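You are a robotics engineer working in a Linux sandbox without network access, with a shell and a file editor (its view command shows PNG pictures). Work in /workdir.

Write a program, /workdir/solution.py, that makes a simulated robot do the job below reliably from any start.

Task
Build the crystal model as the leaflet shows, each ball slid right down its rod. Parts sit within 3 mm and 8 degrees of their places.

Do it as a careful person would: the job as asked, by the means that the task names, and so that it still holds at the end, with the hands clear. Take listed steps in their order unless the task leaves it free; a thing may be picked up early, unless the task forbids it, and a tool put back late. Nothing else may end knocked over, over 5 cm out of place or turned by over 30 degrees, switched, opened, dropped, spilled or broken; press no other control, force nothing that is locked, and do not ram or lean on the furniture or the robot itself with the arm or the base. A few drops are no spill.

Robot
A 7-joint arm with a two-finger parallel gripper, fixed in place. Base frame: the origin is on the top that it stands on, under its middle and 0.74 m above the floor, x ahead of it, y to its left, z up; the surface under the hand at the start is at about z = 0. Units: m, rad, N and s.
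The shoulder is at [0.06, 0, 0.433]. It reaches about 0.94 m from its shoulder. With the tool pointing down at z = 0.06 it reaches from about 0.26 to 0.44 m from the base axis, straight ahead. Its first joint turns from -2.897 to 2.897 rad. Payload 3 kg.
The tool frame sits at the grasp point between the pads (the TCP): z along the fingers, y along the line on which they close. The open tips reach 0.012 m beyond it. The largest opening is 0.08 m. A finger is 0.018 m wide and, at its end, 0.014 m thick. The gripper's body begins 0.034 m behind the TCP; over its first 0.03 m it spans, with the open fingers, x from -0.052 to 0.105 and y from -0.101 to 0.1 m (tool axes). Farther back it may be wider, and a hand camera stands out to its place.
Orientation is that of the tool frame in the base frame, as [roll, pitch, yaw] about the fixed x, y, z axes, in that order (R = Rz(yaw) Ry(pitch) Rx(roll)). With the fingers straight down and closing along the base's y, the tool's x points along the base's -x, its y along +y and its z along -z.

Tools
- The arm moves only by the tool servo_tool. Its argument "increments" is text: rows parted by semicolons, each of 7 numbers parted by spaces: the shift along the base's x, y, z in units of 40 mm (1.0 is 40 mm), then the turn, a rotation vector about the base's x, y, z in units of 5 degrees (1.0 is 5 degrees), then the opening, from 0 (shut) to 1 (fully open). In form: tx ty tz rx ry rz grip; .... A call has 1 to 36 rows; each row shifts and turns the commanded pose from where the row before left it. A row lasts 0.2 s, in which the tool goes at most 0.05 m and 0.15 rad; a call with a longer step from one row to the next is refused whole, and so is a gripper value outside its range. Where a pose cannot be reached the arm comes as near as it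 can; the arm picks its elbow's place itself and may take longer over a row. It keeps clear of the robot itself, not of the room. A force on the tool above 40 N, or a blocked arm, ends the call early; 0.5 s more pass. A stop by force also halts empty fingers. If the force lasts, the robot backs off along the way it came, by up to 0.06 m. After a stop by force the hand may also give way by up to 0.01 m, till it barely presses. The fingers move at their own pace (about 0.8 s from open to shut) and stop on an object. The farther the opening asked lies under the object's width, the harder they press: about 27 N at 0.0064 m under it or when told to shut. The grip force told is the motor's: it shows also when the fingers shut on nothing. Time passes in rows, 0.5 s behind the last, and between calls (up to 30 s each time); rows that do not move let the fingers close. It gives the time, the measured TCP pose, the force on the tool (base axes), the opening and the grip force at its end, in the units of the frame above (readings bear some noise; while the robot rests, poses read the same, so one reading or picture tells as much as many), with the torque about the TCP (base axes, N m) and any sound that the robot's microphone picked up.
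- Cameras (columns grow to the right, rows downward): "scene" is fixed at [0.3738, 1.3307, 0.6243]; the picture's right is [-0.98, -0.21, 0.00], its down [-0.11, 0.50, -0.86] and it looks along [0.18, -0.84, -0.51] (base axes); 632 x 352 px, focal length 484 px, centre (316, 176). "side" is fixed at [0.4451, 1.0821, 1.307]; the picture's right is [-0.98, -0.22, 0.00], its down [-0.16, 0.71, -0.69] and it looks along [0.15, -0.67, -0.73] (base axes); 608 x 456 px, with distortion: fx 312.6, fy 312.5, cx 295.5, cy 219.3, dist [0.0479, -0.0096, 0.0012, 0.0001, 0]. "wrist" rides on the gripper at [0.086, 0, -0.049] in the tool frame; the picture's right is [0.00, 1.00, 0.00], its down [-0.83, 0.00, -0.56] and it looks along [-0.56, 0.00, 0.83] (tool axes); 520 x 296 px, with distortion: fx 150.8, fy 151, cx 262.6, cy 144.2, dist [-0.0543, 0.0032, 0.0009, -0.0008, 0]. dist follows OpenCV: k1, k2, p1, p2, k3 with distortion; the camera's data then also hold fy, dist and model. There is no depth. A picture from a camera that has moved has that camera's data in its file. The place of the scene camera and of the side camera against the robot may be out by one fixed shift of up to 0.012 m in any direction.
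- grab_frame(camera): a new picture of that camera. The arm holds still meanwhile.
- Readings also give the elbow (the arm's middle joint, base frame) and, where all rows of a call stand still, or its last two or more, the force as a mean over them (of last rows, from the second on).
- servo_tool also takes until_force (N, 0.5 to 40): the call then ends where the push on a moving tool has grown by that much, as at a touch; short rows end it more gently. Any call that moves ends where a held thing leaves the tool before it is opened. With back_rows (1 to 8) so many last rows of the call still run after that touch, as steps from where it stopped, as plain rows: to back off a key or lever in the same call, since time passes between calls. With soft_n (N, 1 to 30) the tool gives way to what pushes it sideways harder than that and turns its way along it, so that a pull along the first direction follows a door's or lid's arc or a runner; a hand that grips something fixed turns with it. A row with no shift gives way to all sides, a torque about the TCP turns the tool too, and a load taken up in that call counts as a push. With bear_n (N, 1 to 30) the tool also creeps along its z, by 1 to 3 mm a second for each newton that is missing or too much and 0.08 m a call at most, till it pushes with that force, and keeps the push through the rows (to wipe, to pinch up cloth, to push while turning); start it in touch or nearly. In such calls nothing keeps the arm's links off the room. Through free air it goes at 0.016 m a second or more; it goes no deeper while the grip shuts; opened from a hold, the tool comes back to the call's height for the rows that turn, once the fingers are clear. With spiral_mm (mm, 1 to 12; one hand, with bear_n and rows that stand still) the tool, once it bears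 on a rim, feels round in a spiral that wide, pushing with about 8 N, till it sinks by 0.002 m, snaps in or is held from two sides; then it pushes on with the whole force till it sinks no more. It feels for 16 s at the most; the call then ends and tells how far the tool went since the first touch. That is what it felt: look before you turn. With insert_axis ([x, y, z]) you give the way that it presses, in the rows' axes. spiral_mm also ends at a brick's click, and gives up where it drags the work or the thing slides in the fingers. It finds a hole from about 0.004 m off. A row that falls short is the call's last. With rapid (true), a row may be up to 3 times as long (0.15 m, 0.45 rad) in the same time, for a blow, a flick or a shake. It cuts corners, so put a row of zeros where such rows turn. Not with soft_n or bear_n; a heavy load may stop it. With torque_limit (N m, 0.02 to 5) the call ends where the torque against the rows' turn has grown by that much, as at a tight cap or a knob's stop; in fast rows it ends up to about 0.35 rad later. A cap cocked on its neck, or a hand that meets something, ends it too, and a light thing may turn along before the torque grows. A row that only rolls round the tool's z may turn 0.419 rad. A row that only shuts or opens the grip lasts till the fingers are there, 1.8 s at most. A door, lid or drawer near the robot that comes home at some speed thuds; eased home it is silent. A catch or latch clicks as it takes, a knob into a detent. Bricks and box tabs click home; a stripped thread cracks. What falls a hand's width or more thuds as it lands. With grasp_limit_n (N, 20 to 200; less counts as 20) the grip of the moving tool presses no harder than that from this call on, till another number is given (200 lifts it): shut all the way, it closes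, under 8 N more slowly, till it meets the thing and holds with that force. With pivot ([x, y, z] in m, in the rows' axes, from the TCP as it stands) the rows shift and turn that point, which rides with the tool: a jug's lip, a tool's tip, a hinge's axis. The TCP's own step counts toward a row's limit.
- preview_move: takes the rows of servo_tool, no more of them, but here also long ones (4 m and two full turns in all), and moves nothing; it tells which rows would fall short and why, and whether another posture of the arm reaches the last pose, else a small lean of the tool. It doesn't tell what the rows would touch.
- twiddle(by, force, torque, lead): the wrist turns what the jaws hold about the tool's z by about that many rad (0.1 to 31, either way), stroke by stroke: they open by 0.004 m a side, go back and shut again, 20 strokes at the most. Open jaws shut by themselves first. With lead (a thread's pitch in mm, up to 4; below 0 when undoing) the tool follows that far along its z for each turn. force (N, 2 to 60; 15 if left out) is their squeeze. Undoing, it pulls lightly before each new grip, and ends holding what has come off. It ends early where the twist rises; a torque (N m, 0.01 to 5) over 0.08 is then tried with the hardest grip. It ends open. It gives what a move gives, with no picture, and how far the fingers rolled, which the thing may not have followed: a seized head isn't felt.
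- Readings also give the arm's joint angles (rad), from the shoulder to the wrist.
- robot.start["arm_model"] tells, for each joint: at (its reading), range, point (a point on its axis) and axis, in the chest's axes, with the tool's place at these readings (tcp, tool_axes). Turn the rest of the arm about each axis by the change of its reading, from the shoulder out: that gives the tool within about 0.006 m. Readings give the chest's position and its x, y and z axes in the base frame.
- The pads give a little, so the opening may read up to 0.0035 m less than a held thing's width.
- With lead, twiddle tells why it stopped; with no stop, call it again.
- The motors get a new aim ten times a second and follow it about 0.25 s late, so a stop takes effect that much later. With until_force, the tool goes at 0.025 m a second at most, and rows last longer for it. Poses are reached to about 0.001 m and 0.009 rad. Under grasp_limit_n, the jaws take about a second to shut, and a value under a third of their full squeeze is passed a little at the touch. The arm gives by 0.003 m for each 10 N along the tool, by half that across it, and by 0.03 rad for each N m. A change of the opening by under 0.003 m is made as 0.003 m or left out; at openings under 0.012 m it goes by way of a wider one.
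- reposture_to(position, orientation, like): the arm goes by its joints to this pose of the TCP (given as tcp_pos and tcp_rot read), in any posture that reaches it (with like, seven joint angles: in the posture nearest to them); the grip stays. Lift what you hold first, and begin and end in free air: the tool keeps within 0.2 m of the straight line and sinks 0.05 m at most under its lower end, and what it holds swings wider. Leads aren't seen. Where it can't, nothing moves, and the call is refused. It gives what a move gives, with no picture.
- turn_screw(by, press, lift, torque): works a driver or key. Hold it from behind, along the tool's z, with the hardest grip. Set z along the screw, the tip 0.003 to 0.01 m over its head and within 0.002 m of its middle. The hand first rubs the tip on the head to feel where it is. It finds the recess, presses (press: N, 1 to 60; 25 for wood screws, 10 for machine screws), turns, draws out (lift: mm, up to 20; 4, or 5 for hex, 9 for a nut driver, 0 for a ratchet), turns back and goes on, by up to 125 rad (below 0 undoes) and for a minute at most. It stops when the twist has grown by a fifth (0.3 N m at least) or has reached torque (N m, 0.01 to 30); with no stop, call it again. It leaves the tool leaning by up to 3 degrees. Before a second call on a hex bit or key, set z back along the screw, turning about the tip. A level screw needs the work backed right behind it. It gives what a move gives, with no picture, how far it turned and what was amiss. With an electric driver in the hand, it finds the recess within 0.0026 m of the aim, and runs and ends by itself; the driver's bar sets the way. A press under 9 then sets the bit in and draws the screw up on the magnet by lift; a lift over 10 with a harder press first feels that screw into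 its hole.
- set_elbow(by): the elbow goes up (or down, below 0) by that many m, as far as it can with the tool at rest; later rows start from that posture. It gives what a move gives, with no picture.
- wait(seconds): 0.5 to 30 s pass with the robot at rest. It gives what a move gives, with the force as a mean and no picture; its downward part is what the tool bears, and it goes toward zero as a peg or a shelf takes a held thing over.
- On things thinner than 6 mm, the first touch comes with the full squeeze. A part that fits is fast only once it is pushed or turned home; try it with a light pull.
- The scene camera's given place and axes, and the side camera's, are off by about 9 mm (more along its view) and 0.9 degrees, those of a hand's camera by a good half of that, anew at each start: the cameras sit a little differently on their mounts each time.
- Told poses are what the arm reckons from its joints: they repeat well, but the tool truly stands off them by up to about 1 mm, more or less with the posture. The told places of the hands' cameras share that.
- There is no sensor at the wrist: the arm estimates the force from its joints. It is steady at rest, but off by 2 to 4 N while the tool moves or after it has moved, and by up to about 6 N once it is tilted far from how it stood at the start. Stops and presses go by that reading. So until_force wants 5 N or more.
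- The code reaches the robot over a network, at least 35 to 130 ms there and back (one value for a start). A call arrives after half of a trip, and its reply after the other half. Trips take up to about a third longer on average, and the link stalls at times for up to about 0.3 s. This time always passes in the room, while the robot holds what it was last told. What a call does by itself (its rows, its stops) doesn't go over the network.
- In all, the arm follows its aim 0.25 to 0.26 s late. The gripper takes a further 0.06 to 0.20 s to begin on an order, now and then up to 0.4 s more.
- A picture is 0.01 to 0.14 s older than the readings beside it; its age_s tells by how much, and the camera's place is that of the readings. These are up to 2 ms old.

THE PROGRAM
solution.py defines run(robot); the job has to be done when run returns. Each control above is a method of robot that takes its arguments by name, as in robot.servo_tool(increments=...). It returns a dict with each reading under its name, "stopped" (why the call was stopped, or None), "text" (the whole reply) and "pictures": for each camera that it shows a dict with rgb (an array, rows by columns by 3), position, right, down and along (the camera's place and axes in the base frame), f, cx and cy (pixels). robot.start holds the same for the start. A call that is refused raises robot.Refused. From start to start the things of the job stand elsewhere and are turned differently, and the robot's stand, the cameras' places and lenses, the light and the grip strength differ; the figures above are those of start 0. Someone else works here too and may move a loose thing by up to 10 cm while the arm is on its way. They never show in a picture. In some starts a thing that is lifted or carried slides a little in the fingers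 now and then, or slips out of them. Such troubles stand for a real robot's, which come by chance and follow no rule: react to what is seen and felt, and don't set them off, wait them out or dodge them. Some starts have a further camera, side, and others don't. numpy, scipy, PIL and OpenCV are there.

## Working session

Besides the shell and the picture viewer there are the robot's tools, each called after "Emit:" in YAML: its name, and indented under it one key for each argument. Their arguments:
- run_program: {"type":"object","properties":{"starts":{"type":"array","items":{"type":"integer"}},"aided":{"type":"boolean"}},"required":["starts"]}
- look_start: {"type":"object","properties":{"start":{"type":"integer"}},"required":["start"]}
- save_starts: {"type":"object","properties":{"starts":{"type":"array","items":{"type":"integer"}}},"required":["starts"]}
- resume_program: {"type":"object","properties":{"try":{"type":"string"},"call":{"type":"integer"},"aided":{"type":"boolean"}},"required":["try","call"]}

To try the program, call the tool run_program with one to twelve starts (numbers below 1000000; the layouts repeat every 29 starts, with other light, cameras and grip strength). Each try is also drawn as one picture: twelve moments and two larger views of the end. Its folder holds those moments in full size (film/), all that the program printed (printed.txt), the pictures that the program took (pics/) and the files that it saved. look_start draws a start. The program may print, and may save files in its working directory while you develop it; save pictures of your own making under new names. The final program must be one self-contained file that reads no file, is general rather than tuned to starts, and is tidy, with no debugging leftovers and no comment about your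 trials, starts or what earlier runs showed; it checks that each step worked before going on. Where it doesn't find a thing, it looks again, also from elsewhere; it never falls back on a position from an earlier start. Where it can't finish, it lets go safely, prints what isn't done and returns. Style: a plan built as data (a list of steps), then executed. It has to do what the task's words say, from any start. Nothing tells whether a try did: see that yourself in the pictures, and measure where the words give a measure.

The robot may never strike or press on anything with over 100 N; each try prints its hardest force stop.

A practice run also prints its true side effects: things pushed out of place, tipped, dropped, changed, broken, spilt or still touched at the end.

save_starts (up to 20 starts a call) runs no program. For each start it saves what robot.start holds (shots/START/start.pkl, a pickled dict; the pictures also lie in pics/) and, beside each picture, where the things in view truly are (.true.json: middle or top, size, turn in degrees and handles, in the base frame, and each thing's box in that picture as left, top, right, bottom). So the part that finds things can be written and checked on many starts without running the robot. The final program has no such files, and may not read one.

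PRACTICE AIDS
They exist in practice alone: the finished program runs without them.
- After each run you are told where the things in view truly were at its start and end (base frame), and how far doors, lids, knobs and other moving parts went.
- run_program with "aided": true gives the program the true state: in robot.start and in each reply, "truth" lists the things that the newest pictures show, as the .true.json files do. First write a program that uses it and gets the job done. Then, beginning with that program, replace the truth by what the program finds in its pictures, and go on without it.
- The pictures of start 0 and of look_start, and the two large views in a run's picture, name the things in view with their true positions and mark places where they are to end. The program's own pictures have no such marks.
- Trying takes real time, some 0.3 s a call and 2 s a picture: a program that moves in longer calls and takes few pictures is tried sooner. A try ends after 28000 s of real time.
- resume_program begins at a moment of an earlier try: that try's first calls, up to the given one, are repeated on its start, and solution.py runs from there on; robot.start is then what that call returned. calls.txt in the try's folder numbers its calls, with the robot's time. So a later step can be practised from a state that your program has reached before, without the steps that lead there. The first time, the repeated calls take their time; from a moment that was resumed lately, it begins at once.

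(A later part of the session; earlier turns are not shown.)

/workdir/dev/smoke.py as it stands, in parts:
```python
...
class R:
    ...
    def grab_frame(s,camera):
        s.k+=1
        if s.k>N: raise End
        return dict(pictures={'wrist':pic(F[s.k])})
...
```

```bash
cd /workdir && cat src/a_head.py src/g_scene.py src/d_arm.py
```

```text
"""Builds the crystal model of the leaflet, with the wrist camera as the only eye."""
from collections import Counter
from contextlib import suppress
from dataclasses import dataclass, replace
from functools import cached_property
from itertools import product

import cv2
import numpy as np
from scipy import ndimage
from scipy.optimize import least_squares
from scipy.spatial.transform import Rotation, Slerp


# ---------------------------------------------------------------- the kit and the plan (m)

@dataclass(frozen=True)
class Kind:
    """A bored ball. Its ends lie `below` and `above` the ball's centre, and the pads take it at `hold`."""
    name: str
    colour: str
    below: float
    above: float
    hold: float

    @property
    def radius(self):
        return RADIUS[self.colour]

    @property
    def stemmed(self):
        return self.above > self.radius

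    @property
    def reversible(self):
        return self.above == self.below

    def depth(self, rise):
        """How far the part reaches under its ball's centre, when its axis has this upward share."""
        ends = np.maximum(self.below * rise, -self.above * rise) + STEM_RADIUS * np.sqrt(1.000001 - rise ** 2)
        return np.maximum(ends, self.radius * (np.abs(rise) < 0.9))


@dataclass(frozen=True)
class Step:
    """A part goes on one of these rods, where its ball ends at this height."""
    kind: Kind
    rods: tuple
    height: float
    where: str


RADIUS = {"red": 0.015, "green": 0.018, "blue": 0.013}
BALL_HEIGHTS = {"red": 0.02, "green": 0.023, "blue": 0.04}
STEM_RADIUS, ROD_RADIUS, BORE_RADIUS = 0.0063, 0.0023, 0.003
COUNTERSINK_RADIUS, COUNTERSINK_DEPTH = 0.0045, 0.002
RED = Kind("red ball", "red", 0.0135, 0.0135, 0.0)
BLUE = Kind("two-stemmed blue ball", "blue", 0.0415, 0.0415, 0.025)
LONG_GREEN = Kind("long-stemmed green ball", "green", 0.0165, 0.0935, 0.07)
GREEN = Kind("plain green ball", "green", 0.0165, 0.0165, 0.0)

PLATE_HALF, PLATE_FOOT, PLATE_TOP, PITCH = 0.085, 0.005, 0.020, 0.055
TIPS = np.array([[0, 0, 0.176]]
                + [[x * PITCH, y * PITCH, 0.120] for x, y in ((1, 0), (0, 1), (-1, 0), (0, -1))]
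                + [[x * PITCH, y * PITCH, 0.176] for x, y in ((1, 1), (-1, 1), (-1, -1), (1, -1))])
COLLARS = np.array([0.026] + 4 * [0.081] + 4 * [0.022])
CENTRE, FACES, CORNERS = (0,), (1, 2, 3, 4), (5, 6, 7, 8)
TRAY_HALF, TRAY_TOP = np.array([0.115, 0.07]), 0.008
PEGS = np.array([[x, y, top] for x in (-0.087, -0.029, 0.029, 0.087) for y, top in ((-0.025, 0.022), (0.041, 0.03))])
LEAFLET_WIDTH, LEAFLET_SLOPE, LEAFLET_TOP, FURNITURE_TOP = 0.42, 1.5, 0.28, 0.165

PLAN = ([Step(RED, CENTRE, 0.038, "the foot of the centre rod"),
         Step(BLUE, CENTRE, 0.093, "the centre rod"),
         Step(RED, CENTRE, 0.148, "the top of the centre rod")]
        + 4 * [Step(RED, FACES, 0.093, "a short rod")]
        + 4 * [Step(LONG_GREEN, CORNERS, 0.038, "the foot of a corner rod")]
        + 4 * [Step(GREEN, CORNERS, 0.148, "the top of a corner rod")])


# ---------------------------------------------------------------- vectors

UP = np.array([0.0, 0.0, 1.0])
LEVEL = np.array([1.0, 1.0, 0.0])


def length(v):
    return np.linalg.norm(v, axis=-1)


def unit(v):
    return v / np.maximum(length(v), 1e-12)[..., None]


def dot(a, b):
    return (a * b).sum(-1)


def angle_between(a, b):
    return np.arccos(np.clip(dot(a, b), -1, 1))


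def across(d):
    """Two unit vectors square to d and to each other."""
    a = unit(np.cross(d, np.where(np.abs(d[..., :1]) < 0.8, [1.0, 0.0, 0.0], [0.0, 1.0, 0.0])))
    return a, np.cross(d, a)


def circle(d, count):
    """Unit vectors all round the direction d, along a new last-but-one axis."""
    a, b = across(d)
    around = np.linspace(0, 2 * np.pi, count, endpoint=False)[:, None]
    return np.cos(around) * a[..., None, :] + np.sin(around) * b[..., None, :]


def heading(angle):
    angle = np.asarray(angle, float)
    return np.stack([np.cos(angle), np.sin(angle), np.zeros_like(angle)], -1)


def azimuth(v):
    return np.arctan2(v[..., 1], v[..., 0])


def turn(vector):
    return Rotation.from_rotvec(vector).as_matrix()


def turn_onto(a, b):
    """The shortest turn that takes the direction a to b."""
    return turn(unit(np.cross(a, b)) * angle_between(a, b))


# ---------------------------------------------------------------- what is on the bench

class Scene:
    """The loose parts, the base with what is on its rods, and the heights that the arm has to stay over."""

    def __init__(self):
        self.parts, self.trays = [], []
        self.stacks = [[] for _ in TIPS]
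        self.base_place, self.base_axes = None, None
        self.chart = self.relief = self.steps = self.distances = self.room = None
        self.blocked_poses = []

    @property
    def steps_done(self):
        return sum(map(len, self.stacks))

    def free_rods(self, step):
        return tuple(rod for rod in step.rods if step not in self.stacks[rod])

    def on_rod(self, rod, step):
        return Part(step.kind, TIPS[rod] * LEVEL + step.height * UP, UP).moved(self.base_place, self.base_axes)

    def tip(self, rod):
        return self.base_place + self.base_axes @ TIPS[rod]

    def others(self, without):
        """The loose parts, but for the one whose ball is at `without`."""
        return [part for part in self.parts if without is None or length(part.centre - without) > 0.012]

    def missing(self, colour, held):
        """How many of the balls of a colour that are still needed aren't known."""
        known = self.parts + ([held] if held else [])
        needed = sum(step.kind.colour == colour for step in PLAN[self.steps_done:])
        return needed - sum(part.kind.colour == colour for part in known)

    def part_blobs(self, without=None):
        mounted = [self.on_rod(rod, step) for rod, stack in enumerate(self.stacks) for step in stack]
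        return np.concatenate([part.blobs() for part in self.others(without) + mounted] + [np.zeros((0, 4))])

    def obstacles(self, without=None, rod=None):
        """Spheres for all that stands on the bench, but for one part or one rod; parts are drawn out downward."""
        rods = [[*(self.tip(k) - depth * UP), ROD_RADIUS] for k in range(len(TIPS)) if k != rod
                for depth in (0.002, 0.009, 0.018, 0.03, 0.045, 0.06, 0.08, 0.1, 0.125, 0.15)]
        pegs = [[*(peg - 0.003 * UP), 0.003] for middle, axes in self.trays
                for peg in middle + PEGS @ axes.T if without is None or length((peg - without) * LEVEL) > 0.012]
        parts = self.part_blobs(without)
        return np.concatenate([parts, parts - [0, 0, 0.025, 0], np.array(rods + pegs)])

    def gaps(self, points, radius=0.0, weight=1.0):
        """How far spheres are from the relief. Its tall parts are a cautious guess, so a shortfall counts less."""
        over = weight * (points[..., 2] - radius - self.chart.at(self.steps, points))
        beside = self.chart.at(self.distances, points) - radius
        return np.minimum(over, np.maximum(beside, 0.15 * beside))

    def refit_base(self, views, held=None):
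        """Refines the base's pose where it still stands about there."""
        bare_from = [stack[-1].height + stack[-1].kind.above if stack else low
                     for stack, low in zip(self.stacks, COLLARS)]
        blobs = [np.concatenate([self.part_blobs()] + ([held.moved(v.tool_place, v.tool_axes).blobs()] if held else []))
                 for v in views]
        place, axes, agreement = fit_base(views, self.base_place, self.base_axes, bare_from, blobs)
        note("   base", (place + axes @ TIPS[0] - self.tip(0)) * 1000, agreement)  # DBG
        found = agreement > 0.67
        if found:
            self.base_place, self.base_axes = place, axes
        return found

    def map(self, views, sightings, step):
        """Finds everything anew, and sees whether the step's part is on a rod. False where the base isn't found."""
        balls = locate_balls(views, sightings)
        centres = np.reshape([centre for _, centre in balls], (-1, 3))
        self.chart = self.chart or Chart(polar(0.66, np.mean([bearing(view.place) for view in views]), 0))
        colours = self.chart.colours(views, 0.01)
        if not self.find_base(views, colours):
            return False
        found = self.chart.rectangles(np.clip(colours[..., 1] - colours[..., 2], 0, 0.2), TRAY_HALF, 2)
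        self.trays = [self.tray(middle, yaw, centres) for score, middle, yaw in found if score > 0.04]
        self.map_bench(views, centres)
        for rod in self.free_rods(step):
            centre, support = locate_ball(views, step.kind.colour, self.on_rod(rod, step).centre)
            if support > 1.6 and length(centre - self.on_rod(rod, step).centre) < 0.003:
                self.stacks[rod].append(step)
                break
        self.parts, others = [], []
        for colour, centre in balls:
            taken = np.concatenate([self.part_blobs()[:, :3]] + [[other] for _, other in others])
            if self.chart.at(self.relief, centre) < 0.03 and length(taken - centre).min(initial=1) > 0.016:
                stemmed = standing_stem(colour, centre, views)
                if stemmed:
                    self.parts.append(stemmed)
                else:
                    others.append((colour, centre))
        blobs = self.part_blobs()
        self.parts += [identify(colour, centre, views, blobs) for colour, centre in others]
        return True

    def clues(self, views, colour):
        """A few places where several views show this colour and no known part explains it; the likeliest first."""
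        ground = self.chart.points[(self.relief < 0.1) & in_reach(self.chart.points)]
        points = np.concatenate([ground + height * UP for height in (0.016, 0.032, 0.048)])
        hits = np.array([view.sample(view.masks[colour], points) * view.frames(points) for view in views])
        points, hits, blobs = points[hits.sum(0) > 1.2], hits[:, hits.sum(0) > 1.2], self.part_blobs()
        seen = np.array([view.shows(points, blobs) for view in views])
        unexplained = (length(points[:, None] - blobs[:, :3]) > blobs[:, 3] + 0.01).all(1)
        score, found = unexplained * (hits * seen).sum(0) / (seen.sum(0) + 1), []
        while len(found) < 3 and score.max(initial=0) > 0.35:
            near = length(points - points[np.argmax(score)]) < 0.035
            found.append(np.average(points[near], 0, score[near] ** 4))
            note("   clue", colour, found[-1], score.max())  # DBG
            score[near] = 0
        return found

    def find_base(self, views, colours):
        _, place, yaw = self.chart.rectangles(-np.clip(colours[..., 0], -0.8, 0), np.full(2, PLATE_HALF), 1)[0]
        options = [turn((yaw + k * np.pi / 2) * UP) for k in range(4)]
        before = options[0] if self.base_axes is None else self.base_axes
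        self.base_place, self.base_axes = place, max(options, key=lambda axes: axes[:, 0] @ before[:, 0])
        return self.refit_base(sorted(views, key=lambda view: length(view.place - place))[:5])

    @staticmethod
    def tray(middle, yaw, centres):
        """A tray's frame, the way round in which more balls sit on its pegs."""
        def seated(axes):
            return sum(length((middle + PEGS @ axes.T - centre) * LEVEL).min() < 0.008 for centre in centres)

        return middle, max(turn(yaw * UP), turn((yaw + np.pi) * UP), key=seated)

    def map_bench(self, views, balls):
        """Wherever the views haven't seen through to the bench, a tray or the base, something tall may stand."""
        def outside(middle, axes, half):
            return (np.abs(((points - middle) @ axes)[..., :2]) - half).max(-1)

        points = self.chart.points
        base = outside(self.base_place, self.base_axes, PLATE_HALF)
        trays = np.min([outside(*tray, TRAY_HALF) for tray in self.trays] + [np.ones_like(base)], 0)
        ball = length((points[:, :, None] - balls) * LEVEL).min(-1, initial=1.0)
        known = (base < 0.025) | (trays < 0.014) | (ball < 0.02)
        bench, floor = self.chart.grounds(views, (np.minimum(base, trays) < 0.04) & ~known)
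        tops = self.chart.carve(views, bench | floor)
        tall = ~known & (tops > np.where(ball < 0.04, 0.13, 0.01))
        tops = tall * np.minimum(tops, self.ceiling(points[ndimage.binary_dilation(~tall) & tall]))
        self.relief = np.max([tops, PLATE_TOP * (base < 0.004), TRAY_TOP * (trays < 0.004)], 0)
        self.steps = np.where(self.relief > 0.06, 0, self.relief)
        self.distances = self.chart.distances(self.relief - self.steps)
        self.room = ndimage.distance_transform_edt((self.relief == 0) & (known | bench.any(0))) * Chart.CELL

    def ceiling(self, outline):
        """Heights that things stay under. The leaflet leans back from the straight edge that faces the base."""
        cautious = np.where(reach_of(self.chart.points) < 0.53, LEAFLET_TOP, FURNITURE_TOP)
        outline = outline[(reach_of(outline) < 0.62) & (length(outline - self.base_place) < 0.42)]
        if len(outline) < 50:
            return cautious
        fronts = heading(bearing(self.base_place) + np.radians(np.arange(-45, 46)))
        offsets = fronts @ outline.T
        counts = np.array([(np.abs(row[:, None] - row) < 0.004).sum(1) for row in offsets])
        k, i = np.unravel_index(np.argmax(counts), counts.shape)
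        side, depth = np.cross(UP, fronts[k]), offsets[k, i] - self.chart.points @ fronts[k]
        along = np.sort(outline[np.abs(offsets[k] - offsets[k, i]) < 0.008] @ side)
        foot = max(np.split(along, np.flatnonzero(np.diff(along) > 0.04) + 1), key=len)
        note("   leaflet", np.degrees(azimuth(fronts[k])), offsets[k, i], foot[0], foot[-1], np.ptp(foot))  # DBG
        doubt = abs(np.ptp(foot) - LEAFLET_WIDTH) / 2
        beyond = np.abs(self.chart.points @ side - (foot[0] + foot[-1]) / 2) - LEAFLET_WIDTH / 2
        ramp = np.clip(0.012 + LEAFLET_SLOPE * depth, FURNITURE_TOP * (beyond > -doubt), LEAFLET_TOP)
        return cautious if doubt > 0.06 else np.where((depth > 0) & (beyond < doubt + 0.01), ramp, FURNITURE_TOP)

    def unchanged(self, view, near):
        """Whether the base and the balls round a point are seen where they were, with none added."""
        rim = self.base_place + (0.073 * np.clip(1.5 * circle(UP, 32), -1, 1) + PLATE_TOP * UP) @ self.base_axes.T
        shades = view.sample(view.shade, rim)[view.shows(rim, self.part_blobs())]
        if len(shades) > 12: note("   plate", len(shades), np.ptp(np.percentile(shades, [20, 80])))  # DBG
        if len(shades) > 12 and np.ptp(np.percentile(shades, [20, 80])) > 1.7:
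            return False
        known = [part for part in self.parts if length((part.centre - near) * LEVEL) < 0.16]
        for part in known:
            toward = part.centre + 1.2 * part.kind.radius * unit(view.place - part.centre)
            rim = toward + 0.7 * part.kind.radius * circle(unit(view.place - part.centre), 6)
            if view.shows(rim, self.part_blobs(part.centre)).all():
                seen = sight(view, part.centre, part.kind.colour)
                if not seen or seen.miss(part.centre) > 0.004:
                    note("   gone", part.kind.name, part.centre, seen and seen.miss(part.centre))  # DBG
                    return False
        balls = self.part_blobs()[:, :3]
        for seen in sight_balls(view, {part.kind.colour for part in self.parts}):
            if seen.support > 0.6 and length((seen.centre - near) * LEVEL) < 0.16:
                if self.chart.at(self.relief, seen.centre) < 0.03 and seen.miss(balls).min() > 0.008:
                    note("   new", seen.colour, seen.centre)  # DBG
                    return False
        return True


# ---------------------------------------------------------------- moving

FULL_OPENING, ROW_TIME = 0.08, 0.2
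CARRY_SPEED, TURN_SPEED = 0.1, 0.5


def durations(places, axes, speed):
    """The time from each of these poses to the next."""
    turns = Rotation.from_matrix(axes[1:] @ axes[:-1].transpose(0, 2, 1)).magnitude()
    return np.maximum(length(np.diff(places, axis=0)) / speed, turns / TURN_SPEED)


class Arm:
    """Moves the tool and keeps the newest readings. `aim` is the pose that the motors were last told."""

    def __init__(self, robot):
        self.robot = robot
        self.opening = FULL_OPENING
        self.read(robot.start)
        self.aim = self.place, self.axes

    def read(self, reply):
        self.reply = reply
        self.place, self.axes = tool_pose(reply)
        self.force = np.array(reply["contact_force"], float)  # DBG
        self.width = float(reply["gripper_width"])
        if "ound" in reply.get("text", "").split("\n")[-1] or reply.get("sound"): note("   SOUND", reply.get("sound"), reply["text"][-150:])  # DBG
        if reply["stopped"]:
            self.aim = self.place, self.axes
        return not reply["stopped"]

    def rows(self, steps, **limits):
        grip = self.opening / FULL_OPENING
        rows = [" ".join(f"{v:.5f}" for v in (*shift / 0.04, *np.degrees(spin) / 5, grip)) for shift, spin in steps]
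        return all(self.read(self.robot.servo_tool(increments=";".join(rows[k:k + 36]), **limits))
                   for k in range(0, len(rows), 36))

    def follow(self, places, axes, speed, rest=0, **limits):
        """Goes through these poses at an even pace, and then stays for `rest` rows; False where it was stopped."""
        places, axes = np.array([self.aim[0], *places]), np.array([self.aim[1], *axes])
        times = np.r_[0, np.cumsum(durations(places, axes, speed) + 1e-6)]
        ticks = np.r_[np.linspace(0, times[-1], int(times[-1] / ROW_TIME) + 2), np.full(rest, times[-1])]
        shifts = np.diff([np.interp(ticks, times, column) for column in places.T]).T
        turns = Slerp(times, Rotation.from_matrix(axes))(ticks)
        self.aim = places[-1], axes[-1]
        return self.rows(zip(shifts, (turns[1:] * turns[:-1].inv()).as_rotvec()), **limits)

    def line(self, place, axes=None, speed=0.15, rest=0, **limits):
        """Goes straight to a pose; False where it was stopped."""
        start, axes = self.aim[0], self.aim[1] if axes is None else axes
        arrived = self.follow([place], [axes], speed, rest, **limits)
        if not arrived and "on the row's line" in self.reply["stopped"]:
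            self.aim = start + unit(place - start) * dot(self.place - start, unit(place - start)), axes
        return arrived

    def swing(self, place, axes):
        """Goes by the joints to a pose, elbow up. Only for high places in free air."""
        try:
            reply = self.robot.reposture_to(position=place.tolist(), like=posture_for(place, axes).joints.tolist(),
                                            orientation=Rotation.from_matrix(axes).as_euler("xyz").tolist())
        except self.robot.Refused:
            import sys; note("   REFUSED", place, self.place, posture_for(place, axes).joints, self.reply.get("joint angles"), sys.exc_info()[1])  # DBG
            return False
        self.aim = place, axes
        return self.read(reply)

    def grip(self, opening):
        self.opening = min(opening, FULL_OPENING)
        return self.rows([(np.zeros(3), np.zeros(3))])

    def rest(self, seconds=0.5):
        return self.read(self.robot.wait(seconds=seconds))
```

```bash
cd /workdir && grep -n "TROUBLE\|DROP\|^shift\|^pick\|^survey\|REFUSED" runs/023_start131/notes.txt | cut -c1-200; echo; grep -n "TROUBLE\|DROP\|^shift\|^pick\|^survey\|REFUSED" runs/023_start135/notes.txt | cut -c1-260; ls runs/023_start131
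```

```text
24:survey [ 0.005  -0.0015 -0.001  -0.0023 -0.0069 -0.0029] [-0.0002  0.0011  0.    ] lllltrrrrrpprpp 2 # 12
25:pick red ball [0.4633 0.6339 0.0212] r 0.751 room 1.382 tilt 0.000 t 37.200
44:pick two-stemmed blue ball [0.4166 0.5875 0.05  ] r 0.687 room 3.099 tilt 15.000 t 70.900
63:pick red ball [0.4221 0.6749 0.0214] r 0.766 room 1.047 tilt 15.000 t 101.500
70:DROP red ball [0.3931 0.4494 0.0876] r 0.559 base 0.140
71:TROUBLE the red ball has slipped out stopped in row 13: the held thing left the tool; the commanded pose is now the measured one 0.000 120.600 # 26
92:survey [ 0.005  -0.0015 -0.001  -0.0023 -0.0069 -0.0029] [-0.0002  0.0011 -0.0005] llllrrrprprpp 2 # 37
93:pick red ball [0.5043 0.5924 0.0217] r 0.740 room 1.145 tilt 15.000 t 160.900
112:pick red ball [0.2548 0.5777 0.0141] r 0.610 room 0.790 tilt 5.000 t 196.200
130:pick red ball [0.4576 0.5457 0.0218] r 0.675 room 0.787 tilt 5.000 t 222.900
149:pick red ball [0.3754 0.6277 0.0218] r 0.703 room 0.780 tilt 5.000 t 249.800
156:DROP red ball [0.4626 0.3381 0.161 ] r 0.526 base 0.078
157:TROUBLE the red ball has slipped out stopped in row 24: the held thing left the tool; the commanded pose is now the measured one 0.000 271.500 # 57
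175:survey [ 0.005  -0.0015 -0.001  -0.0023 -0.0069 -0.0029] [-0.0002  0.0011 -0.0005] llllpprppr? 2 # 68
176:pick red ball [0.4139 0.5228 0.0138] r 0.631 room 0.138 tilt 15.000 t 310.600
177:shift red ball [0.4139 0.5228 0.0138] [0. 0. 1.] 0.000 0.758 [0.3633 0.4682 0.    ] [29. 29.]
179:TROUBLE the red ball isn't where it was None 0.039 330.400 # 70
197:survey [ 0.005  -0.0015 -0.001  -0.0023 -0.0069 -0.0029] [-0.0002  0.0011 -0.0004] llllprppr?p 2 # 81
198:pick red ball [0.3216 0.5455 0.0139] r 0.605 room 0.783 tilt 5.000 t 370.300
204:DROP red ball [0.4043 0.4338 0.1628] r 0.554 base 0.124
205:TROUBLE the red ball has slipped out stopped in row 11: the held thing left the tool; the commanded pose is now the measured one 0.000 394.400 # 83
223:survey [ 0.005  -0.0015 -0.001  -0.0023 -0.0069 -0.0029] [-0.0002  0.0011 -0.0004] llllr?pppr?p 2 # 94
226:shift red ball [0.3255 0.5455 0.0148] [-0.1328 -0.9911  0.0089] 0.000 0.810 [0.2993 0.5322 0.    ] [-1. -1.]
236:shift red ball [0.3013 0.5311 0.0146] [-0.8804  0.4432  0.1687] 0.000 0.866 [0.3313 0.5322 0.    ] [-1. -1.]
246:shift red ball [0.3305 0.5306 0.0146] [ 0.7166 -0.6784  0.1619] 0.000 0.737 [0.3313 0.5002 0.    ] [-26.  49.]
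256:pick red ball [0.3324 0.5018 0.0137] r 0.571 room 0.756 tilt 10.000 t 702.800
277:shift red ball [0.4598 0.3102 0.0151] [-0.3263  0.8537  0.4058] 0.000 -0.658 [0.2993 0.5322 0.    ] [-1. -1.]
278:TROUBLE the hand has no room to take the part None 0.041 768.900 # 134
295:survey [ 0.005  -0.0015 -0.001  -0.0023 -0.0069 -0.0029] [-0.0001  0.0011 -0.0004] llllppppr? 2 # 145
298:shift red ball [0.4598 0.3103 0.0147] None 0.000 -0.854 [0.2993 0.5642 0.    ] [-1. -1.]
299:TROUBLE the hand has no room to take the part None 0.041 861.500 # 150
316:survey [ 0.005  -0.0015 -0.001  -0.0023 -0.0069 -0.0029] [-0.0001  0.0011 -0.0004] llllpppr?p 2 # 161
319:shift red ball [0.4598 0.3103 0.0147] [-0.3767  0.8523  0.3629] 0.000 -0.824 [0.2993 0.5322 0.    ] [-1. -1.]
320:TROUBLE the hand has no room to take the part None 0.041 949.300 # 166

25:survey [-0.0011 -0.0013  0.0009 -0.0054 -0.0035 -0.0032] [-0.0013  0.0001  0.0001] lllltrrrrrpprpp 2 # 13
26:pick red ball [0.5033 0.5942 0.0214] r 0.741 room 1.060 tilt 15.000 t 44.100
45:pick two-stemmed blue ball [0.4156 0.5886 0.0493] r 0.688 room 3.099 tilt 15.000 t 80.500
64:pick red ball [0.4212 0.676  0.0218] r 0.766 room 1.155 tilt 15.000 t 108.700
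83:pick red ball [0.4568 0.5475 0.0215] r 0.676 room 0.868 tilt 5.000 t 138.000
102:pick red ball [0.4624 0.6352 0.0216] r 0.752 room 0.865 tilt 5.000 t 168.700
121:pick red ball [0.3746 0.6295 0.0214] r 0.704 room 0.880 tilt 5.000 t 196.600
140:pick red ball [0.2721 0.6173 0.0135] r 0.653 room 0.648 tilt 10.000 t 224.100
164:pick long-stemmed green ball [0.714  0.3017 0.0245] r 0.720 room 3.116 tilt 15.000 t 259.500
183:pick long-stemmed green ball [0.7505 0.2565 0.0244] r 0.737 room 3.125 tilt 15.000 t 289.000
201:pick long-stemmed green ball [0.7869 0.2112 0.0242] r 0.757 room 3.079 tilt 15.000 t 316.700
219:pick long-stemmed green ball [0.8233 0.1657 0.0239] r 0.781 room 2.891 tilt 15.000 t 343.500
237:pick plain green ball [0.8019 0.2978 0.0245] r 0.799 room 1.162 tilt 20.000 t 373.500
255:pick plain green ball [0.7655 0.343  0.0244] r 0.784 room 1.068 tilt 25.000 t 401.700
274:pick plain green ball [0.8383 0.2525 0.0246] r 0.818 room 0.992 tilt 30.000 t 432.500
280:TROUBLE the way across was blocked stopped in row 10: the arm was blocked; the commanded pose is now the measured one 0.035 452.800 # 94
286:survey [-0.0011 -0.0013  0.0009 -0.0054 -0.0035 -0.0032] [-0.0012  0.0002 -0.0003] p 2 # 105
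300:pick plain green ball [0.8752 0.2071 0.0235] r 0.841 room 0.501 tilt 35.000 t 515.500
calls.txt
film
film.png
looks.pkl
notes.txt
pics
printed.txt
solution.py
```

```bash
cd /workdir && sed -n 270,320p runs/023_start135/notes.txt | cut -c1-260; cat runs/023_start135/printed.txt; grep -n "45[0-9]\.\|44[0-9]\." runs/023_start135/calls.txt | cut -c1-900 | head -20
```

```text
    in [ -0.2905   0.092  -12.3727] [-0.4  2.   0.3] 
     mouth 0.984 [-0.8 -1.8]
   held [0.6669 0.0661 1.2658] moved [-0.0813  0.0015  0.083 ] lean [ 0. -0.] true err [-0.4 -0.   0.1] tilt 1 # 91
  seat None (array([-0.4945,  0.0264, -0.5801]), 0.6, 0.875) true err [ 0.  -0.1 -0.2] tilt 0 # 92
pick plain green ball [0.8383 0.2525 0.0246] r 0.818 room 0.992 tilt 30.000 t 432.500
  low [-0.6499 -0.1432 -0.6825] 1.000 # 94
    true err [-1.2  0.4 -0.7] tilt 0
    at [ 0.0587 -0.2402 -0.1974] 
    got 0.035 [-0.9  0.8  0.7]
  rod 5 3.176
TROUBLE the way across was blocked stopped in row 10: the arm was blocked; the commanded pose is now the measured one 0.035 452.800 # 94
   support [('g', 8.5), ('g', 4.0), ('g', 4.6), ('g', 3.8), ('r', 3.3)]
   base [1.921  0.0941 0.6398] 0.881
   leaflet 44.895 0.482 -0.277 0.173 0.450
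   ss green [0.8752 0.2071 0.0235] -0.131 0.000
   id green [0.8752 0.2071 0.0235] 6 hole 0.505 0.505 5.989
survey [-0.0011 -0.0013  0.0009 -0.0054 -0.0035 -0.0032] [-0.0012  0.0002 -0.0003] p 2 # 105
  rod 5 3.085
   route None None off [-0.1584  0.164  -0.0896] joints [-0.01 -0.    0.01 -0.   -0.01  0.    0.  ] t 59.500
     mouth 0.989 [ 0.5 -0.3]
   held [1.3073 0.1307 1.1549] moved [ 1.2791  0.3663 -0.6343] lean [ 0.  -0.1] true err [-0.6  0.4  0.3] tilt 0 # 106
   base [-0.2137  0.0799 -0.4288] 0.970
     mouth 0.988 [ 0.5 -0.5]
   held [1.4115 0.1219 1.1611] moved [ 0.1042 -0.0088  0.0063] lean [ 0.  -0.2] true err [-0.7  0.7  1.1] tilt 0 # 107
   base [ 0.0279 -0.089  -0.0669] 0.976
    over [0.067  0.5218 3.0525]
    in [  0.167    0.3218 -12.5475] [ 0.  -1.4 -0.6] 
     mouth 0.995 [ 0.5 -0.3]
   held [1.3153 0.1341 1.1813] moved [-0.0962  0.0122  0.0202] lean [ 0.  -0.1] true err [-0.8  0.8  0.3] tilt 0 # 108
  seat None (array([ 0.4082, -0.012 , -0.3358]), 0.5, 0.828125) true err [-0.6  0.4  0.2] tilt 0 # 109
pick plain green ball [0.8752 0.2071 0.0235] r 0.841 room 0.501 tilt 35.000 t 515.500
  low [-0.4599 -0.2132  0.719 ] 1.000 # 111
    true err [-0.4  0.8 -1.2] tilt 0
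    at [0.3939 0.0827 1.1746] 
    got 0.035 [-1.9  0.7  0.5]
  rod 8 2.259
   route 9.200 0.234 off [-0.5968 -1.5422  0.9308] joints [ 0.41  0.13 -0.7  -0.03  0.51  0.19 -0.21] t 12.400
     mouth 0.983 [ 0.6 -0.8]
   held [0.4631 0.1472 5.6903] moved [ 1.4403  0.1055 -1.0449] lean [-0. -0.] true err [-0.4  0.2  0.2] tilt 0 # 112
   base [1.1075 0.8346 0.2403] 1.000
     mouth 0.972 [ 0.7 -0.8]
   held [0.4968 0.1133 5.6481] moved [ 0.0337 -0.0339 -0.0422] lean [-0. -0.] true err [-0.2  1.2  0.5] tilt 0 # 113
   base [ 0.0179 -0.0483 -0.2212] 0.989
    over [-0.8321 -1.8189  3.8471]
    in [ -0.3321  -1.0189 -11.3529] [2.5 4.6 1.5] 
     mouth 0.986 [ 1.5 -0.6]
   held [0.3894 0.1902 5.7593] moved [-0.1074  0.0769  0.1112] lean [ 0.  -0.1] true err [-0.3  1.2  0.5] tilt 1 # 114
  seat None (array([ 0.3966, -0.4407, -0.3735]), 0.5, 0.796875) true err [-0.9  1.1  0.1] tilt 0 # 115
Trouble: the way across was blocked.
The model is built.
298:298 440.5 s wait
299:299 440.5 s grab_frame
300:300 443.8 s servo_tool
301:301 443.8 s grab_frame
302:302 444.9 s servo_tool
303:303 447.0 s servo_tool
304:304 448.5 s servo_tool
305:305 449.8 s servo_tool
306:306 452.8 s servo_tool
307:307 454.8 s servo_tool
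308:308 457.7 s reposture_to
309:309 458.7 s wait
310:310 458.8 s grab_frame
```

View /workdir/runs/023_start131/film.png

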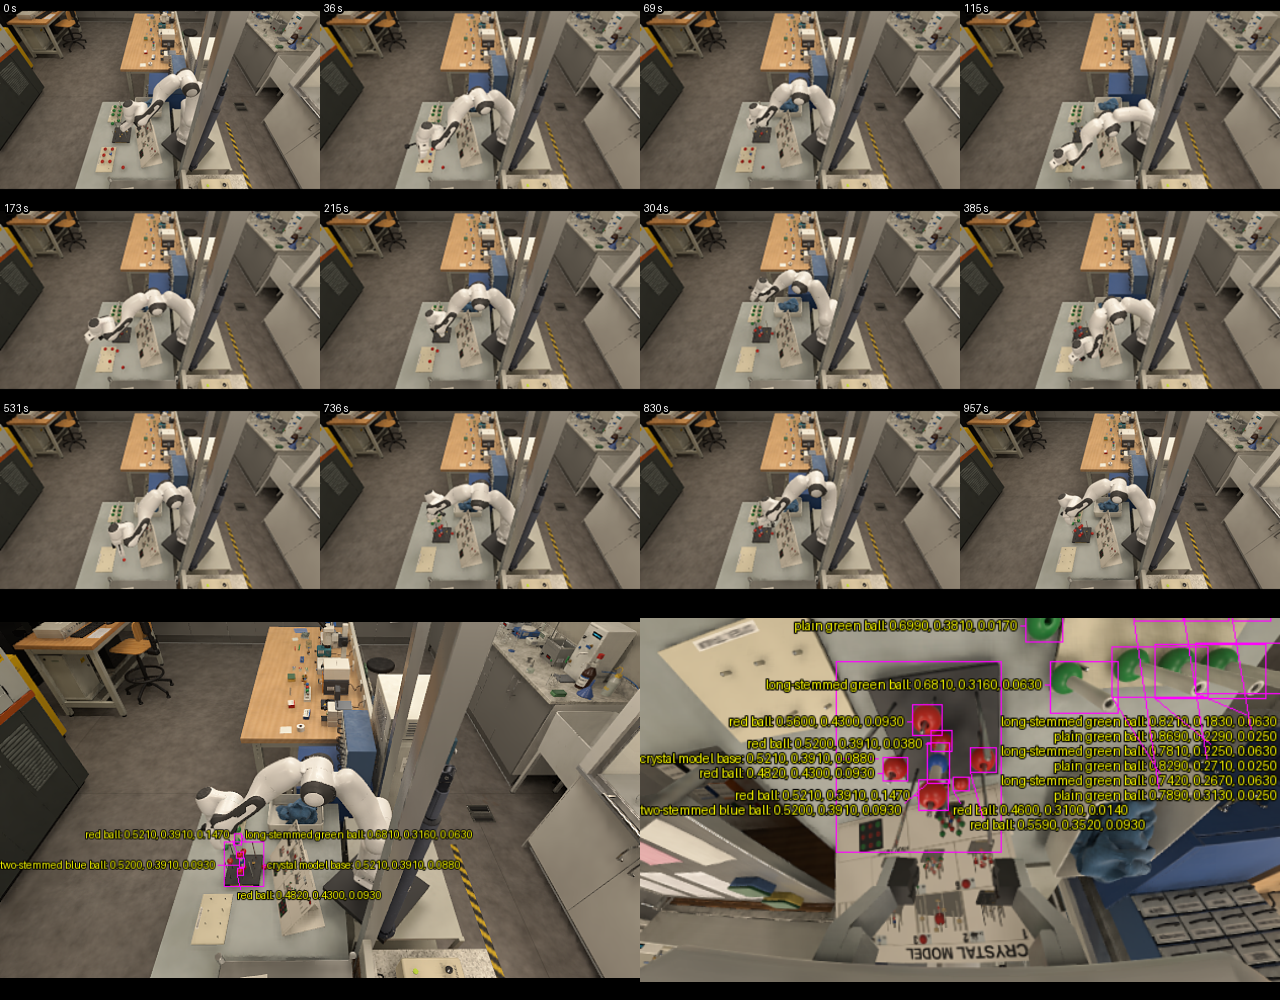

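```bash
cd /workdir && ls runs/023_start135/film; cat dev/rl.py; cat dev/t_plan.py; cat src/c_kin.py
```

```text
00_0s.png
01_25s.png
02_57s.png
03_86s.png
04_114s.png
05_146s.png
06_185s.png
07_230s.png
08_289s.png
09_364s.png
10_455s.png
11_556s.png
import sys,glob,json,pickle,re;sys.path.insert(0,'/workdir')
import numpy as np,cv2
from sheet import sheet
def rundir(n,s=None): return sorted(glob.glob('/workdir/runs/%03d_start%s'%(n,'*' if s is None else s)))[0]
def files(d): return sorted(glob.glob(d+'/pics/*_wrist.png'),key=lambda f:int(f.split('/')[-1].split('_')[0]))
def pic(f):
    j=json.load(open(f[:-3]+'json'));j['rgb']=cv2.imread(f)[...,::-1].copy();return j
def crop(f,box,z):
    x0,y0,x1,y1=box
    return cv2.resize(cv2.imread(f)[y0:y1,x0:x1],None,fx=z,fy=z,interpolation=cv2.INTER_CUBIC)
def main():
    # rl.py RUN[:START] out zoom x0,y0,x1,y1 cols shots...
    a=sys.argv;d=rundir(*[int(v) for v in a[1].split(':')]);F=files(d)
    box=[int(v) for v in a[4].split(',')];ks=[int(v) for v in a[6:]]
    sheet([crop(F[k],box,float(a[3])) for k in ks],a[2],int(a[5]),1.0,ks)
def records(d):
    out={}
    try: f=open(d+'/looks.pkl','rb')
    except FileNotFoundError: return out
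    while True:
        try: r=pickle.load(f);out[r[0]]=r
        except EOFError: return out
class Run:
    """views, truth and held part by shot number"""
    def __init__(s,n,start):
        import sol,os
        s.d=rundir(n,start);s.F=files(s.d);s.R=records(s.d);s.start=start
        p=f'/workdir/shots/{start}/start.pkl'
        s.mount=sol.Mount()
        if s.R and len(s.R[1])>6:
            for k in sorted(s.R): s.mount.learn(pic(s.F[k]),*s.R[k][6])
        else:
            st=pickle.load(open(p,'rb'));s.mount.learn(st['pictures']['wrist'],*sol.tool_pose(st))
        if s.R: s.mount.error=s.R[max(s.R)][2]
        s.K={k.name:k for k in (sol.RED,sol.BLUE,sol.GREEN,sol.LONG_GREEN)}
    def view(s,k):
        import sol;return sol.View(pic(s.F[k]),s.mount)
    def held(s,k):
        import sol;h=s.R[k][3];return h and sol.Part(s.K[h[0]],*h[1:])
    def truth(s,k,name,near):
        T=[t for t in s.R[k][1] if t['name']==name]
        return min(T,key=lambda t:np.linalg.norm(t['centre']-near)) if T else None
if __name__=='__main__': main()
import sys,time;sys.path.insert(0,'/workdir/dev')
from rl import *
import os;os.chdir('/tmp/sm')
import sol
from sol import *
np.set_printoptions(precision=3,suppress=True,linewidth=200)
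def scene_of(n,s,shots):
    r=Run(n,s);views=[r.view(k) for k in shots]
    si=[x for v in views for e in BALL_HEIGHTS.items() for x in find_balls(v,*e)]
    if not r.mount.error.any(): assert calibrate(r.mount,si)
    sc=Scene();assert sc.map(views,si,PLAN[0]);return r,sc,views
if __name__=='__main__':
  for s in (13,23,24):
    r,sc,views=scene_of(10,s,range(2,10) if s!=13 else range(3,11))
    print(s,[(p.kind.name[0],p.upright) for p in sc.parts])
    for c in RADIUS:
        t=time.time();print(c,sc.missing(c,None),sc.clues(views,c),round(time.time()-t,2))
    for kind,rods in ((RED,CENTRE),(BLUE,CENTRE),(RED,FACES),(LONG_GREEN,CORNERS),(GREEN,CORNERS)):
        t=time.time();m=choose_pick(sc,[p for p in sc.parts if p.kind is kind and p.upright],rods);print(kind.name,m.room,round(time.time()-t,2))
        t=time.time();c=choose_carry(sc,m.part);print('   carry',c.room,c.spot,round(time.time()-t,2))
    for p in sc.parts:
        if not p.upright:
            t=time.time();m=choose_turn(sc,p) if p.axis is not None else None;print('turn',p.kind.name,p.centre,p.axis,m and (m.room,m.spot),round(time.time()-t,2))
            t=time.time();m=choose_carry(sc,p);print('carry',m.room,m.spot,round(time.time()-t,2))
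            for yaw in np.radians([-240,-180,-120,-60,0])+bearing(p.centre):
                po=choose_look(sc,p.centre,yaw,r.mount.place,0.14)
                print('   look',po and (po[0],length(po[0]+po[1]@r.mount.place-p.centre).round(3)))
    # made-up lying stems
    rng=np.random.default_rng(0)
    for kind in (BLUE,LONG_GREEN):
        for k in range(6):
            spots=sc.chart.points[(sc.room>0.05)&(reach_of(sc.chart.points)>0.55)&(reach_of(sc.chart.points)<0.84)]
            c=spots[rng.integers(len(spots))]+kind.radius*UP;a=heading(rng.uniform(0,6.28));a=unit(a-0.14*UP)
            p=Part(kind,c,a if kind is LONG_GREEN else -a)
            t=time.time();m=choose_turn(sc,p);t1=time.time()-t;t=time.time();m2=choose_carry(sc,p)
            print(kind.name[:4],'r',reach_of(c).round(2),'lie',np.degrees((azimuth(a)-bearing(c)+np.pi)%(2*np.pi)-np.pi).round(),'turn',round(m.room,2),m.part and (round(m.part.hold,3),np.degrees(np.arcsin([m.axes[2,0],m.turned[2,0]])).round()),round(t1,1),'carry',round(m2.room,2),m2.part.hold,round(time.time()-t,1))


# ---------------------------------------------------------------- the arm's geometry

SHOULDER = np.array([0.06, 0.0, 0.433])
UPPER_ARM, FOREARM, WRIST_OFFSET, HAND_LENGTH = 0.3266, 0.3928, 0.088, 0.2068
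UPPER_ARM_BEND, FOREARM_BEND = 0.2554, 0.2116
ROLL_RANGE = (-3.45, 1.9)
# Spheres that make up the forearm: (to the left of the wrist, back from it, radius)
FOREARM_BLOBS = np.array([[0, 0, 0.065], [0.082, 0, 0.07], [0.075, 0.07, 0.07],
                          [0.02, 0.08, 0.065], [0.06, 0.15, 0.07], [0, 0.22, 0.075]])


def tool_axes(yaw, tilt):
    """Tool frames with the camera's side toward `yaw` and the fingers leaning that way by `tilt`."""
    yaw, tilt = np.broadcast_arrays(yaw, tilt)
    level, sin, cos = heading(yaw), np.sin(tilt)[..., None], np.cos(tilt)[..., None]
    x, z = level * cos + UP * sin, level * sin - UP * cos
    return np.stack([x, np.cross(z, x), z], -1)


def bearing(point):
    return azimuth(point - SHOULDER)


def reach_of(point):
    return length((point - SHOULDER) * LEVEL)


def in_reach(point):
    return (reach_of(point) > 0.42) & (reach_of(point) < 0.96)


def polar(reach, angle, height):
    return SHOULDER * LEVEL + reach * heading(angle) + height * UP


@dataclass
class Posture:
    """Elbow-up postures, with the centres of FOREARM_BLOBS; `ease` is below zero where a joint runs out."""
    joints: np.ndarray
    forearm: np.ndarray
    ease: np.ndarray


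def posture_for(place, axes):
    """The wrist lies off the hand's axis, in the plane of the forearm; that side is found by halving."""
    x, z = axes[..., 0], axes[..., 2]
    flange = place - HAND_LENGTH * z
    ahead = unit(np.cross(np.cross(UP, heading(bearing(flange))), -z))
    aside, side = np.cross(z, ahead), np.zeros(flange.shape[:-1] + (1,))
    for step in 0.5 ** np.arange(11):
        out = np.cos(side) * ahead + np.sin(side) * aside
        wrist = flange - WRIST_OFFSET * out
        swing, span = bearing(wrist), length(wrist - SHOULDER)
        held = np.minimum(span, UPPER_ARM + FOREARM - 1e-6)
        line = np.arctan2(reach_of(wrist), wrist[..., 2] - SHOULDER[2])
        upper = line - np.arccos(np.clip((UPPER_ARM ** 2 + held ** 2 - FOREARM ** 2) / (2 * UPPER_ARM * held), -1, 1))
        lower = line + np.arccos(np.clip((FOREARM ** 2 + held ** 2 - UPPER_ARM ** 2) / (2 * FOREARM * held), -1, 1))
        lower = lower + FOREARM_BEND
        along = heading(swing) * np.sin(lower)[..., None] + UP * np.cos(lower)[..., None]
        side = side + step * np.where(dot(np.cross(z, out), along) > 0, 1, -1)[..., None]
    hinge, level = np.cross(out, z), np.cross(UP, heading(swing))
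    twist = np.arctan2(dot(np.cross(level, hinge), along), dot(level, hinge))
    bend = np.arctan2(dot(along, out), dot(along, z))
    roll = np.arctan2(dot(np.cross(-out, x), z), dot(-out, x))
    roll = np.where(roll > 2.35, roll - 2 * np.pi, roll)
    joints = np.stack([swing, upper - UPPER_ARM_BEND, 0 * swing, lower - upper + UPPER_ARM_BEND, twist, bend, roll], -1)
    forearm = wrist[..., None, :] + FOREARM_BLOBS[:, :2] @ np.stack([hinge, -along], -2)
    ease = np.min([(0.718 - span) / 0.018, (bend - 0.1) / 0.15, (1.7 - np.abs(twist)) / 0.4,
                   (roll - ROLL_RANGE[0]) / 0.1, (ROLL_RANGE[1] - roll) / 0.1], axis=0)
    return Posture(joints, forearm, ease)
```

View /workdir/runs/023_start135/film.png

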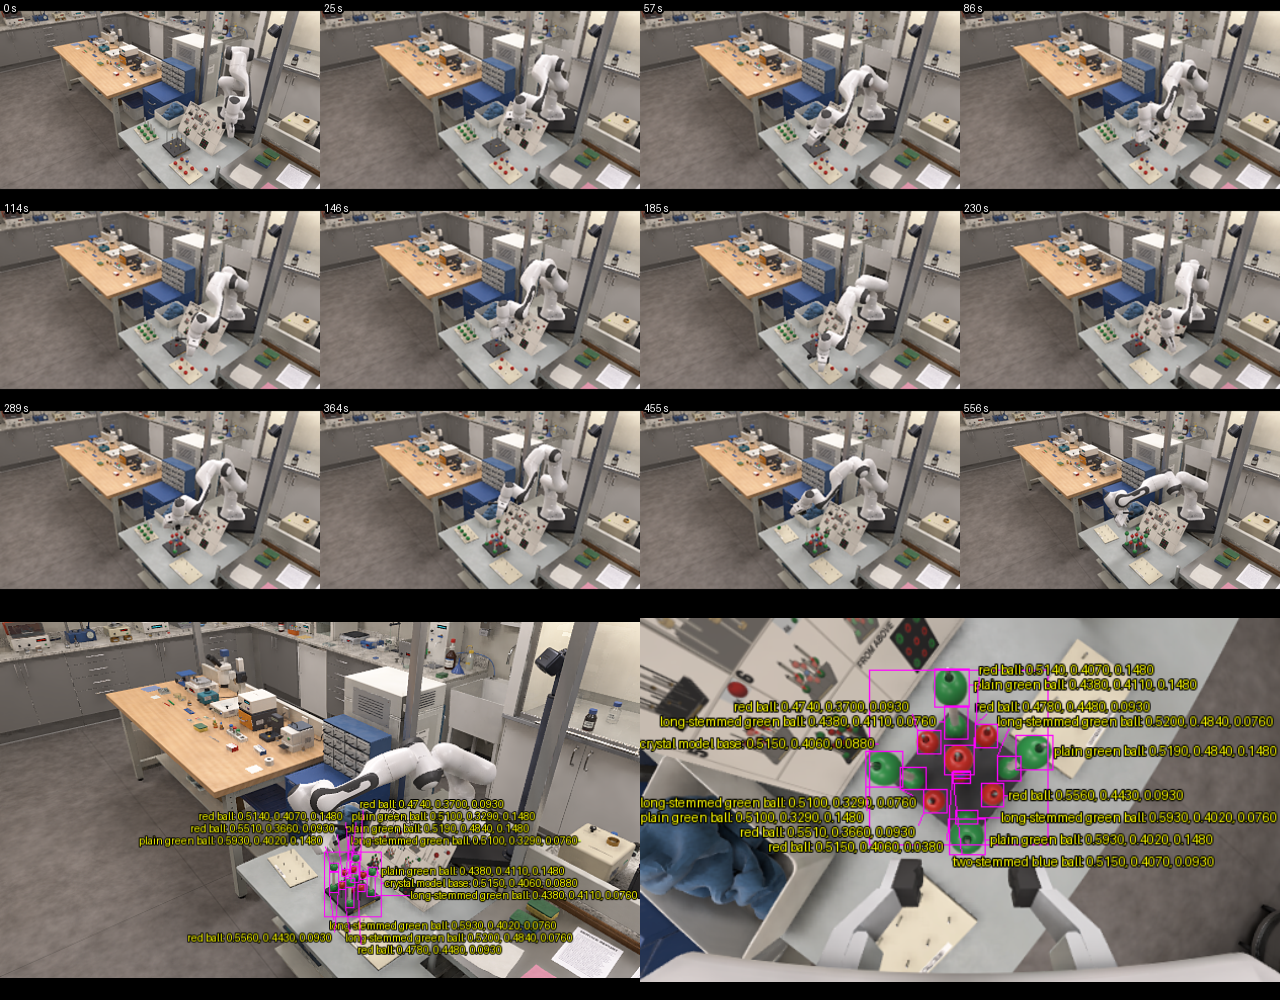

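```bash
cd /workdir && cat dev/t_far.py | head -40; cat src/a_idbg.py; sed -n 1,12p runs/023_start135/calls.txt; ls runs/023_start135/pics | sed -n 186,196p
```

```text
import sys;sys.path.insert(0,'/workdir/dev')
from t_plan import *
import re
def first_survey(n,s):
    k=int(re.search(r'^survey.*# (\d+)',open(rundir(n,s)+'/notes.txt').read(),re.M)[1]);return range(k-10,k+1)
if __name__=='__main__':
  for s in [int(a) for a in sys.argv[2:]]:
    n=int(sys.argv[1]);r,sc,views=scene_of(n,s,first_survey(n,s))
    parts=sc.parts
    for p in parts:
        if reach_of(p.centre)>0.8 and p.upright:
            sc.parts=[p]
            for rods in ((CENTRE,FACES) if p.kind is RED else (CORNERS,)):
                m=choose_pick(sc,[p],rods);c=choose_carry(sc,p)
                print(s,p.kind.name,'%.3f room %.2f tilt %d yaw %d | carry %.2f tilt %d'%(reach_of(p.centre),m.room,np.degrees(np.arcsin(m.axes[2,0])),np.degrees(azimuth(m.axes[:,0])-bearing(p.centre)),c.room,np.degrees(np.arcsin(c.axes[2,0]))))
def note(*a):  # DBG
    with np.printoptions(precision=4, suppress=True, linewidth=200, legacy="1.25"):  # DBG
        text = " ".join("%.3f" % v if isinstance(v, (float, np.floating)) else str(v) for v in a)  # DBG
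    with open("notes.txt", "a") as f:  # DBG
        f.write(text + "\n")  # DBG
def record(*a):  # DBG
    import pickle  # DBG
    with open("looks.pkl", "ab") as f:  # DBG
        pickle.dump(a, f)  # DBG
1 2.7 s reposture_to
2 3.7 s wait
3 3.7 s grab_frame
4 5.7 s reposture_to
5 6.7 s wait
6 6.8 s grab_frame
7 8.4 s reposture_to
8 9.4 s wait
9 9.5 s grab_frame
10 11.1 s reposture_to
11 12.2 s wait
12 12.2 s grab_frame
327_wrist.png
330_wrist.json
330_wrist.png
334_wrist.json
334_wrist.png
338_wrist.json
338_wrist.png
340_wrist.json
340_wrist.png
350_wrist.json
350_wrist.png
```

View /workdir/runs/023_start135/film/10_455s.png

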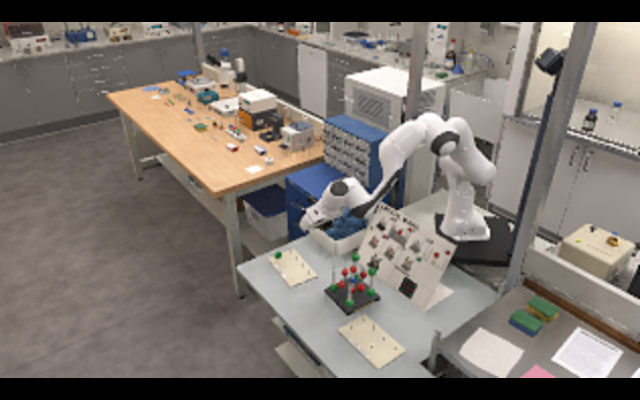

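```bash
cd /workdir && cat > dev/p_show.py <<'EOF'


def run(robot):
    print(robot.start["text"])
    for k, v in robot.start.items():
        if k not in ("pictures", "text", "truth", "arm_model"):
            print(k, v)
    for cam in ("scene", "wrist"):
        robot.grab_frame(camera=cam)
EOF
cat build.sh; ./build.sh dev/p_show.py
```

```text
#!/bin/bash
# ./build.sh [extra.py | final]
cd /workdir; cat src/*.py > sol.py
if [ "$1" = final ]; then grep -v '# DBG$' sol.py > solution.py; else cp sol.py solution.py; if [ -n "$1" ]; then cat $1 >> solution.py; fi; fi
```

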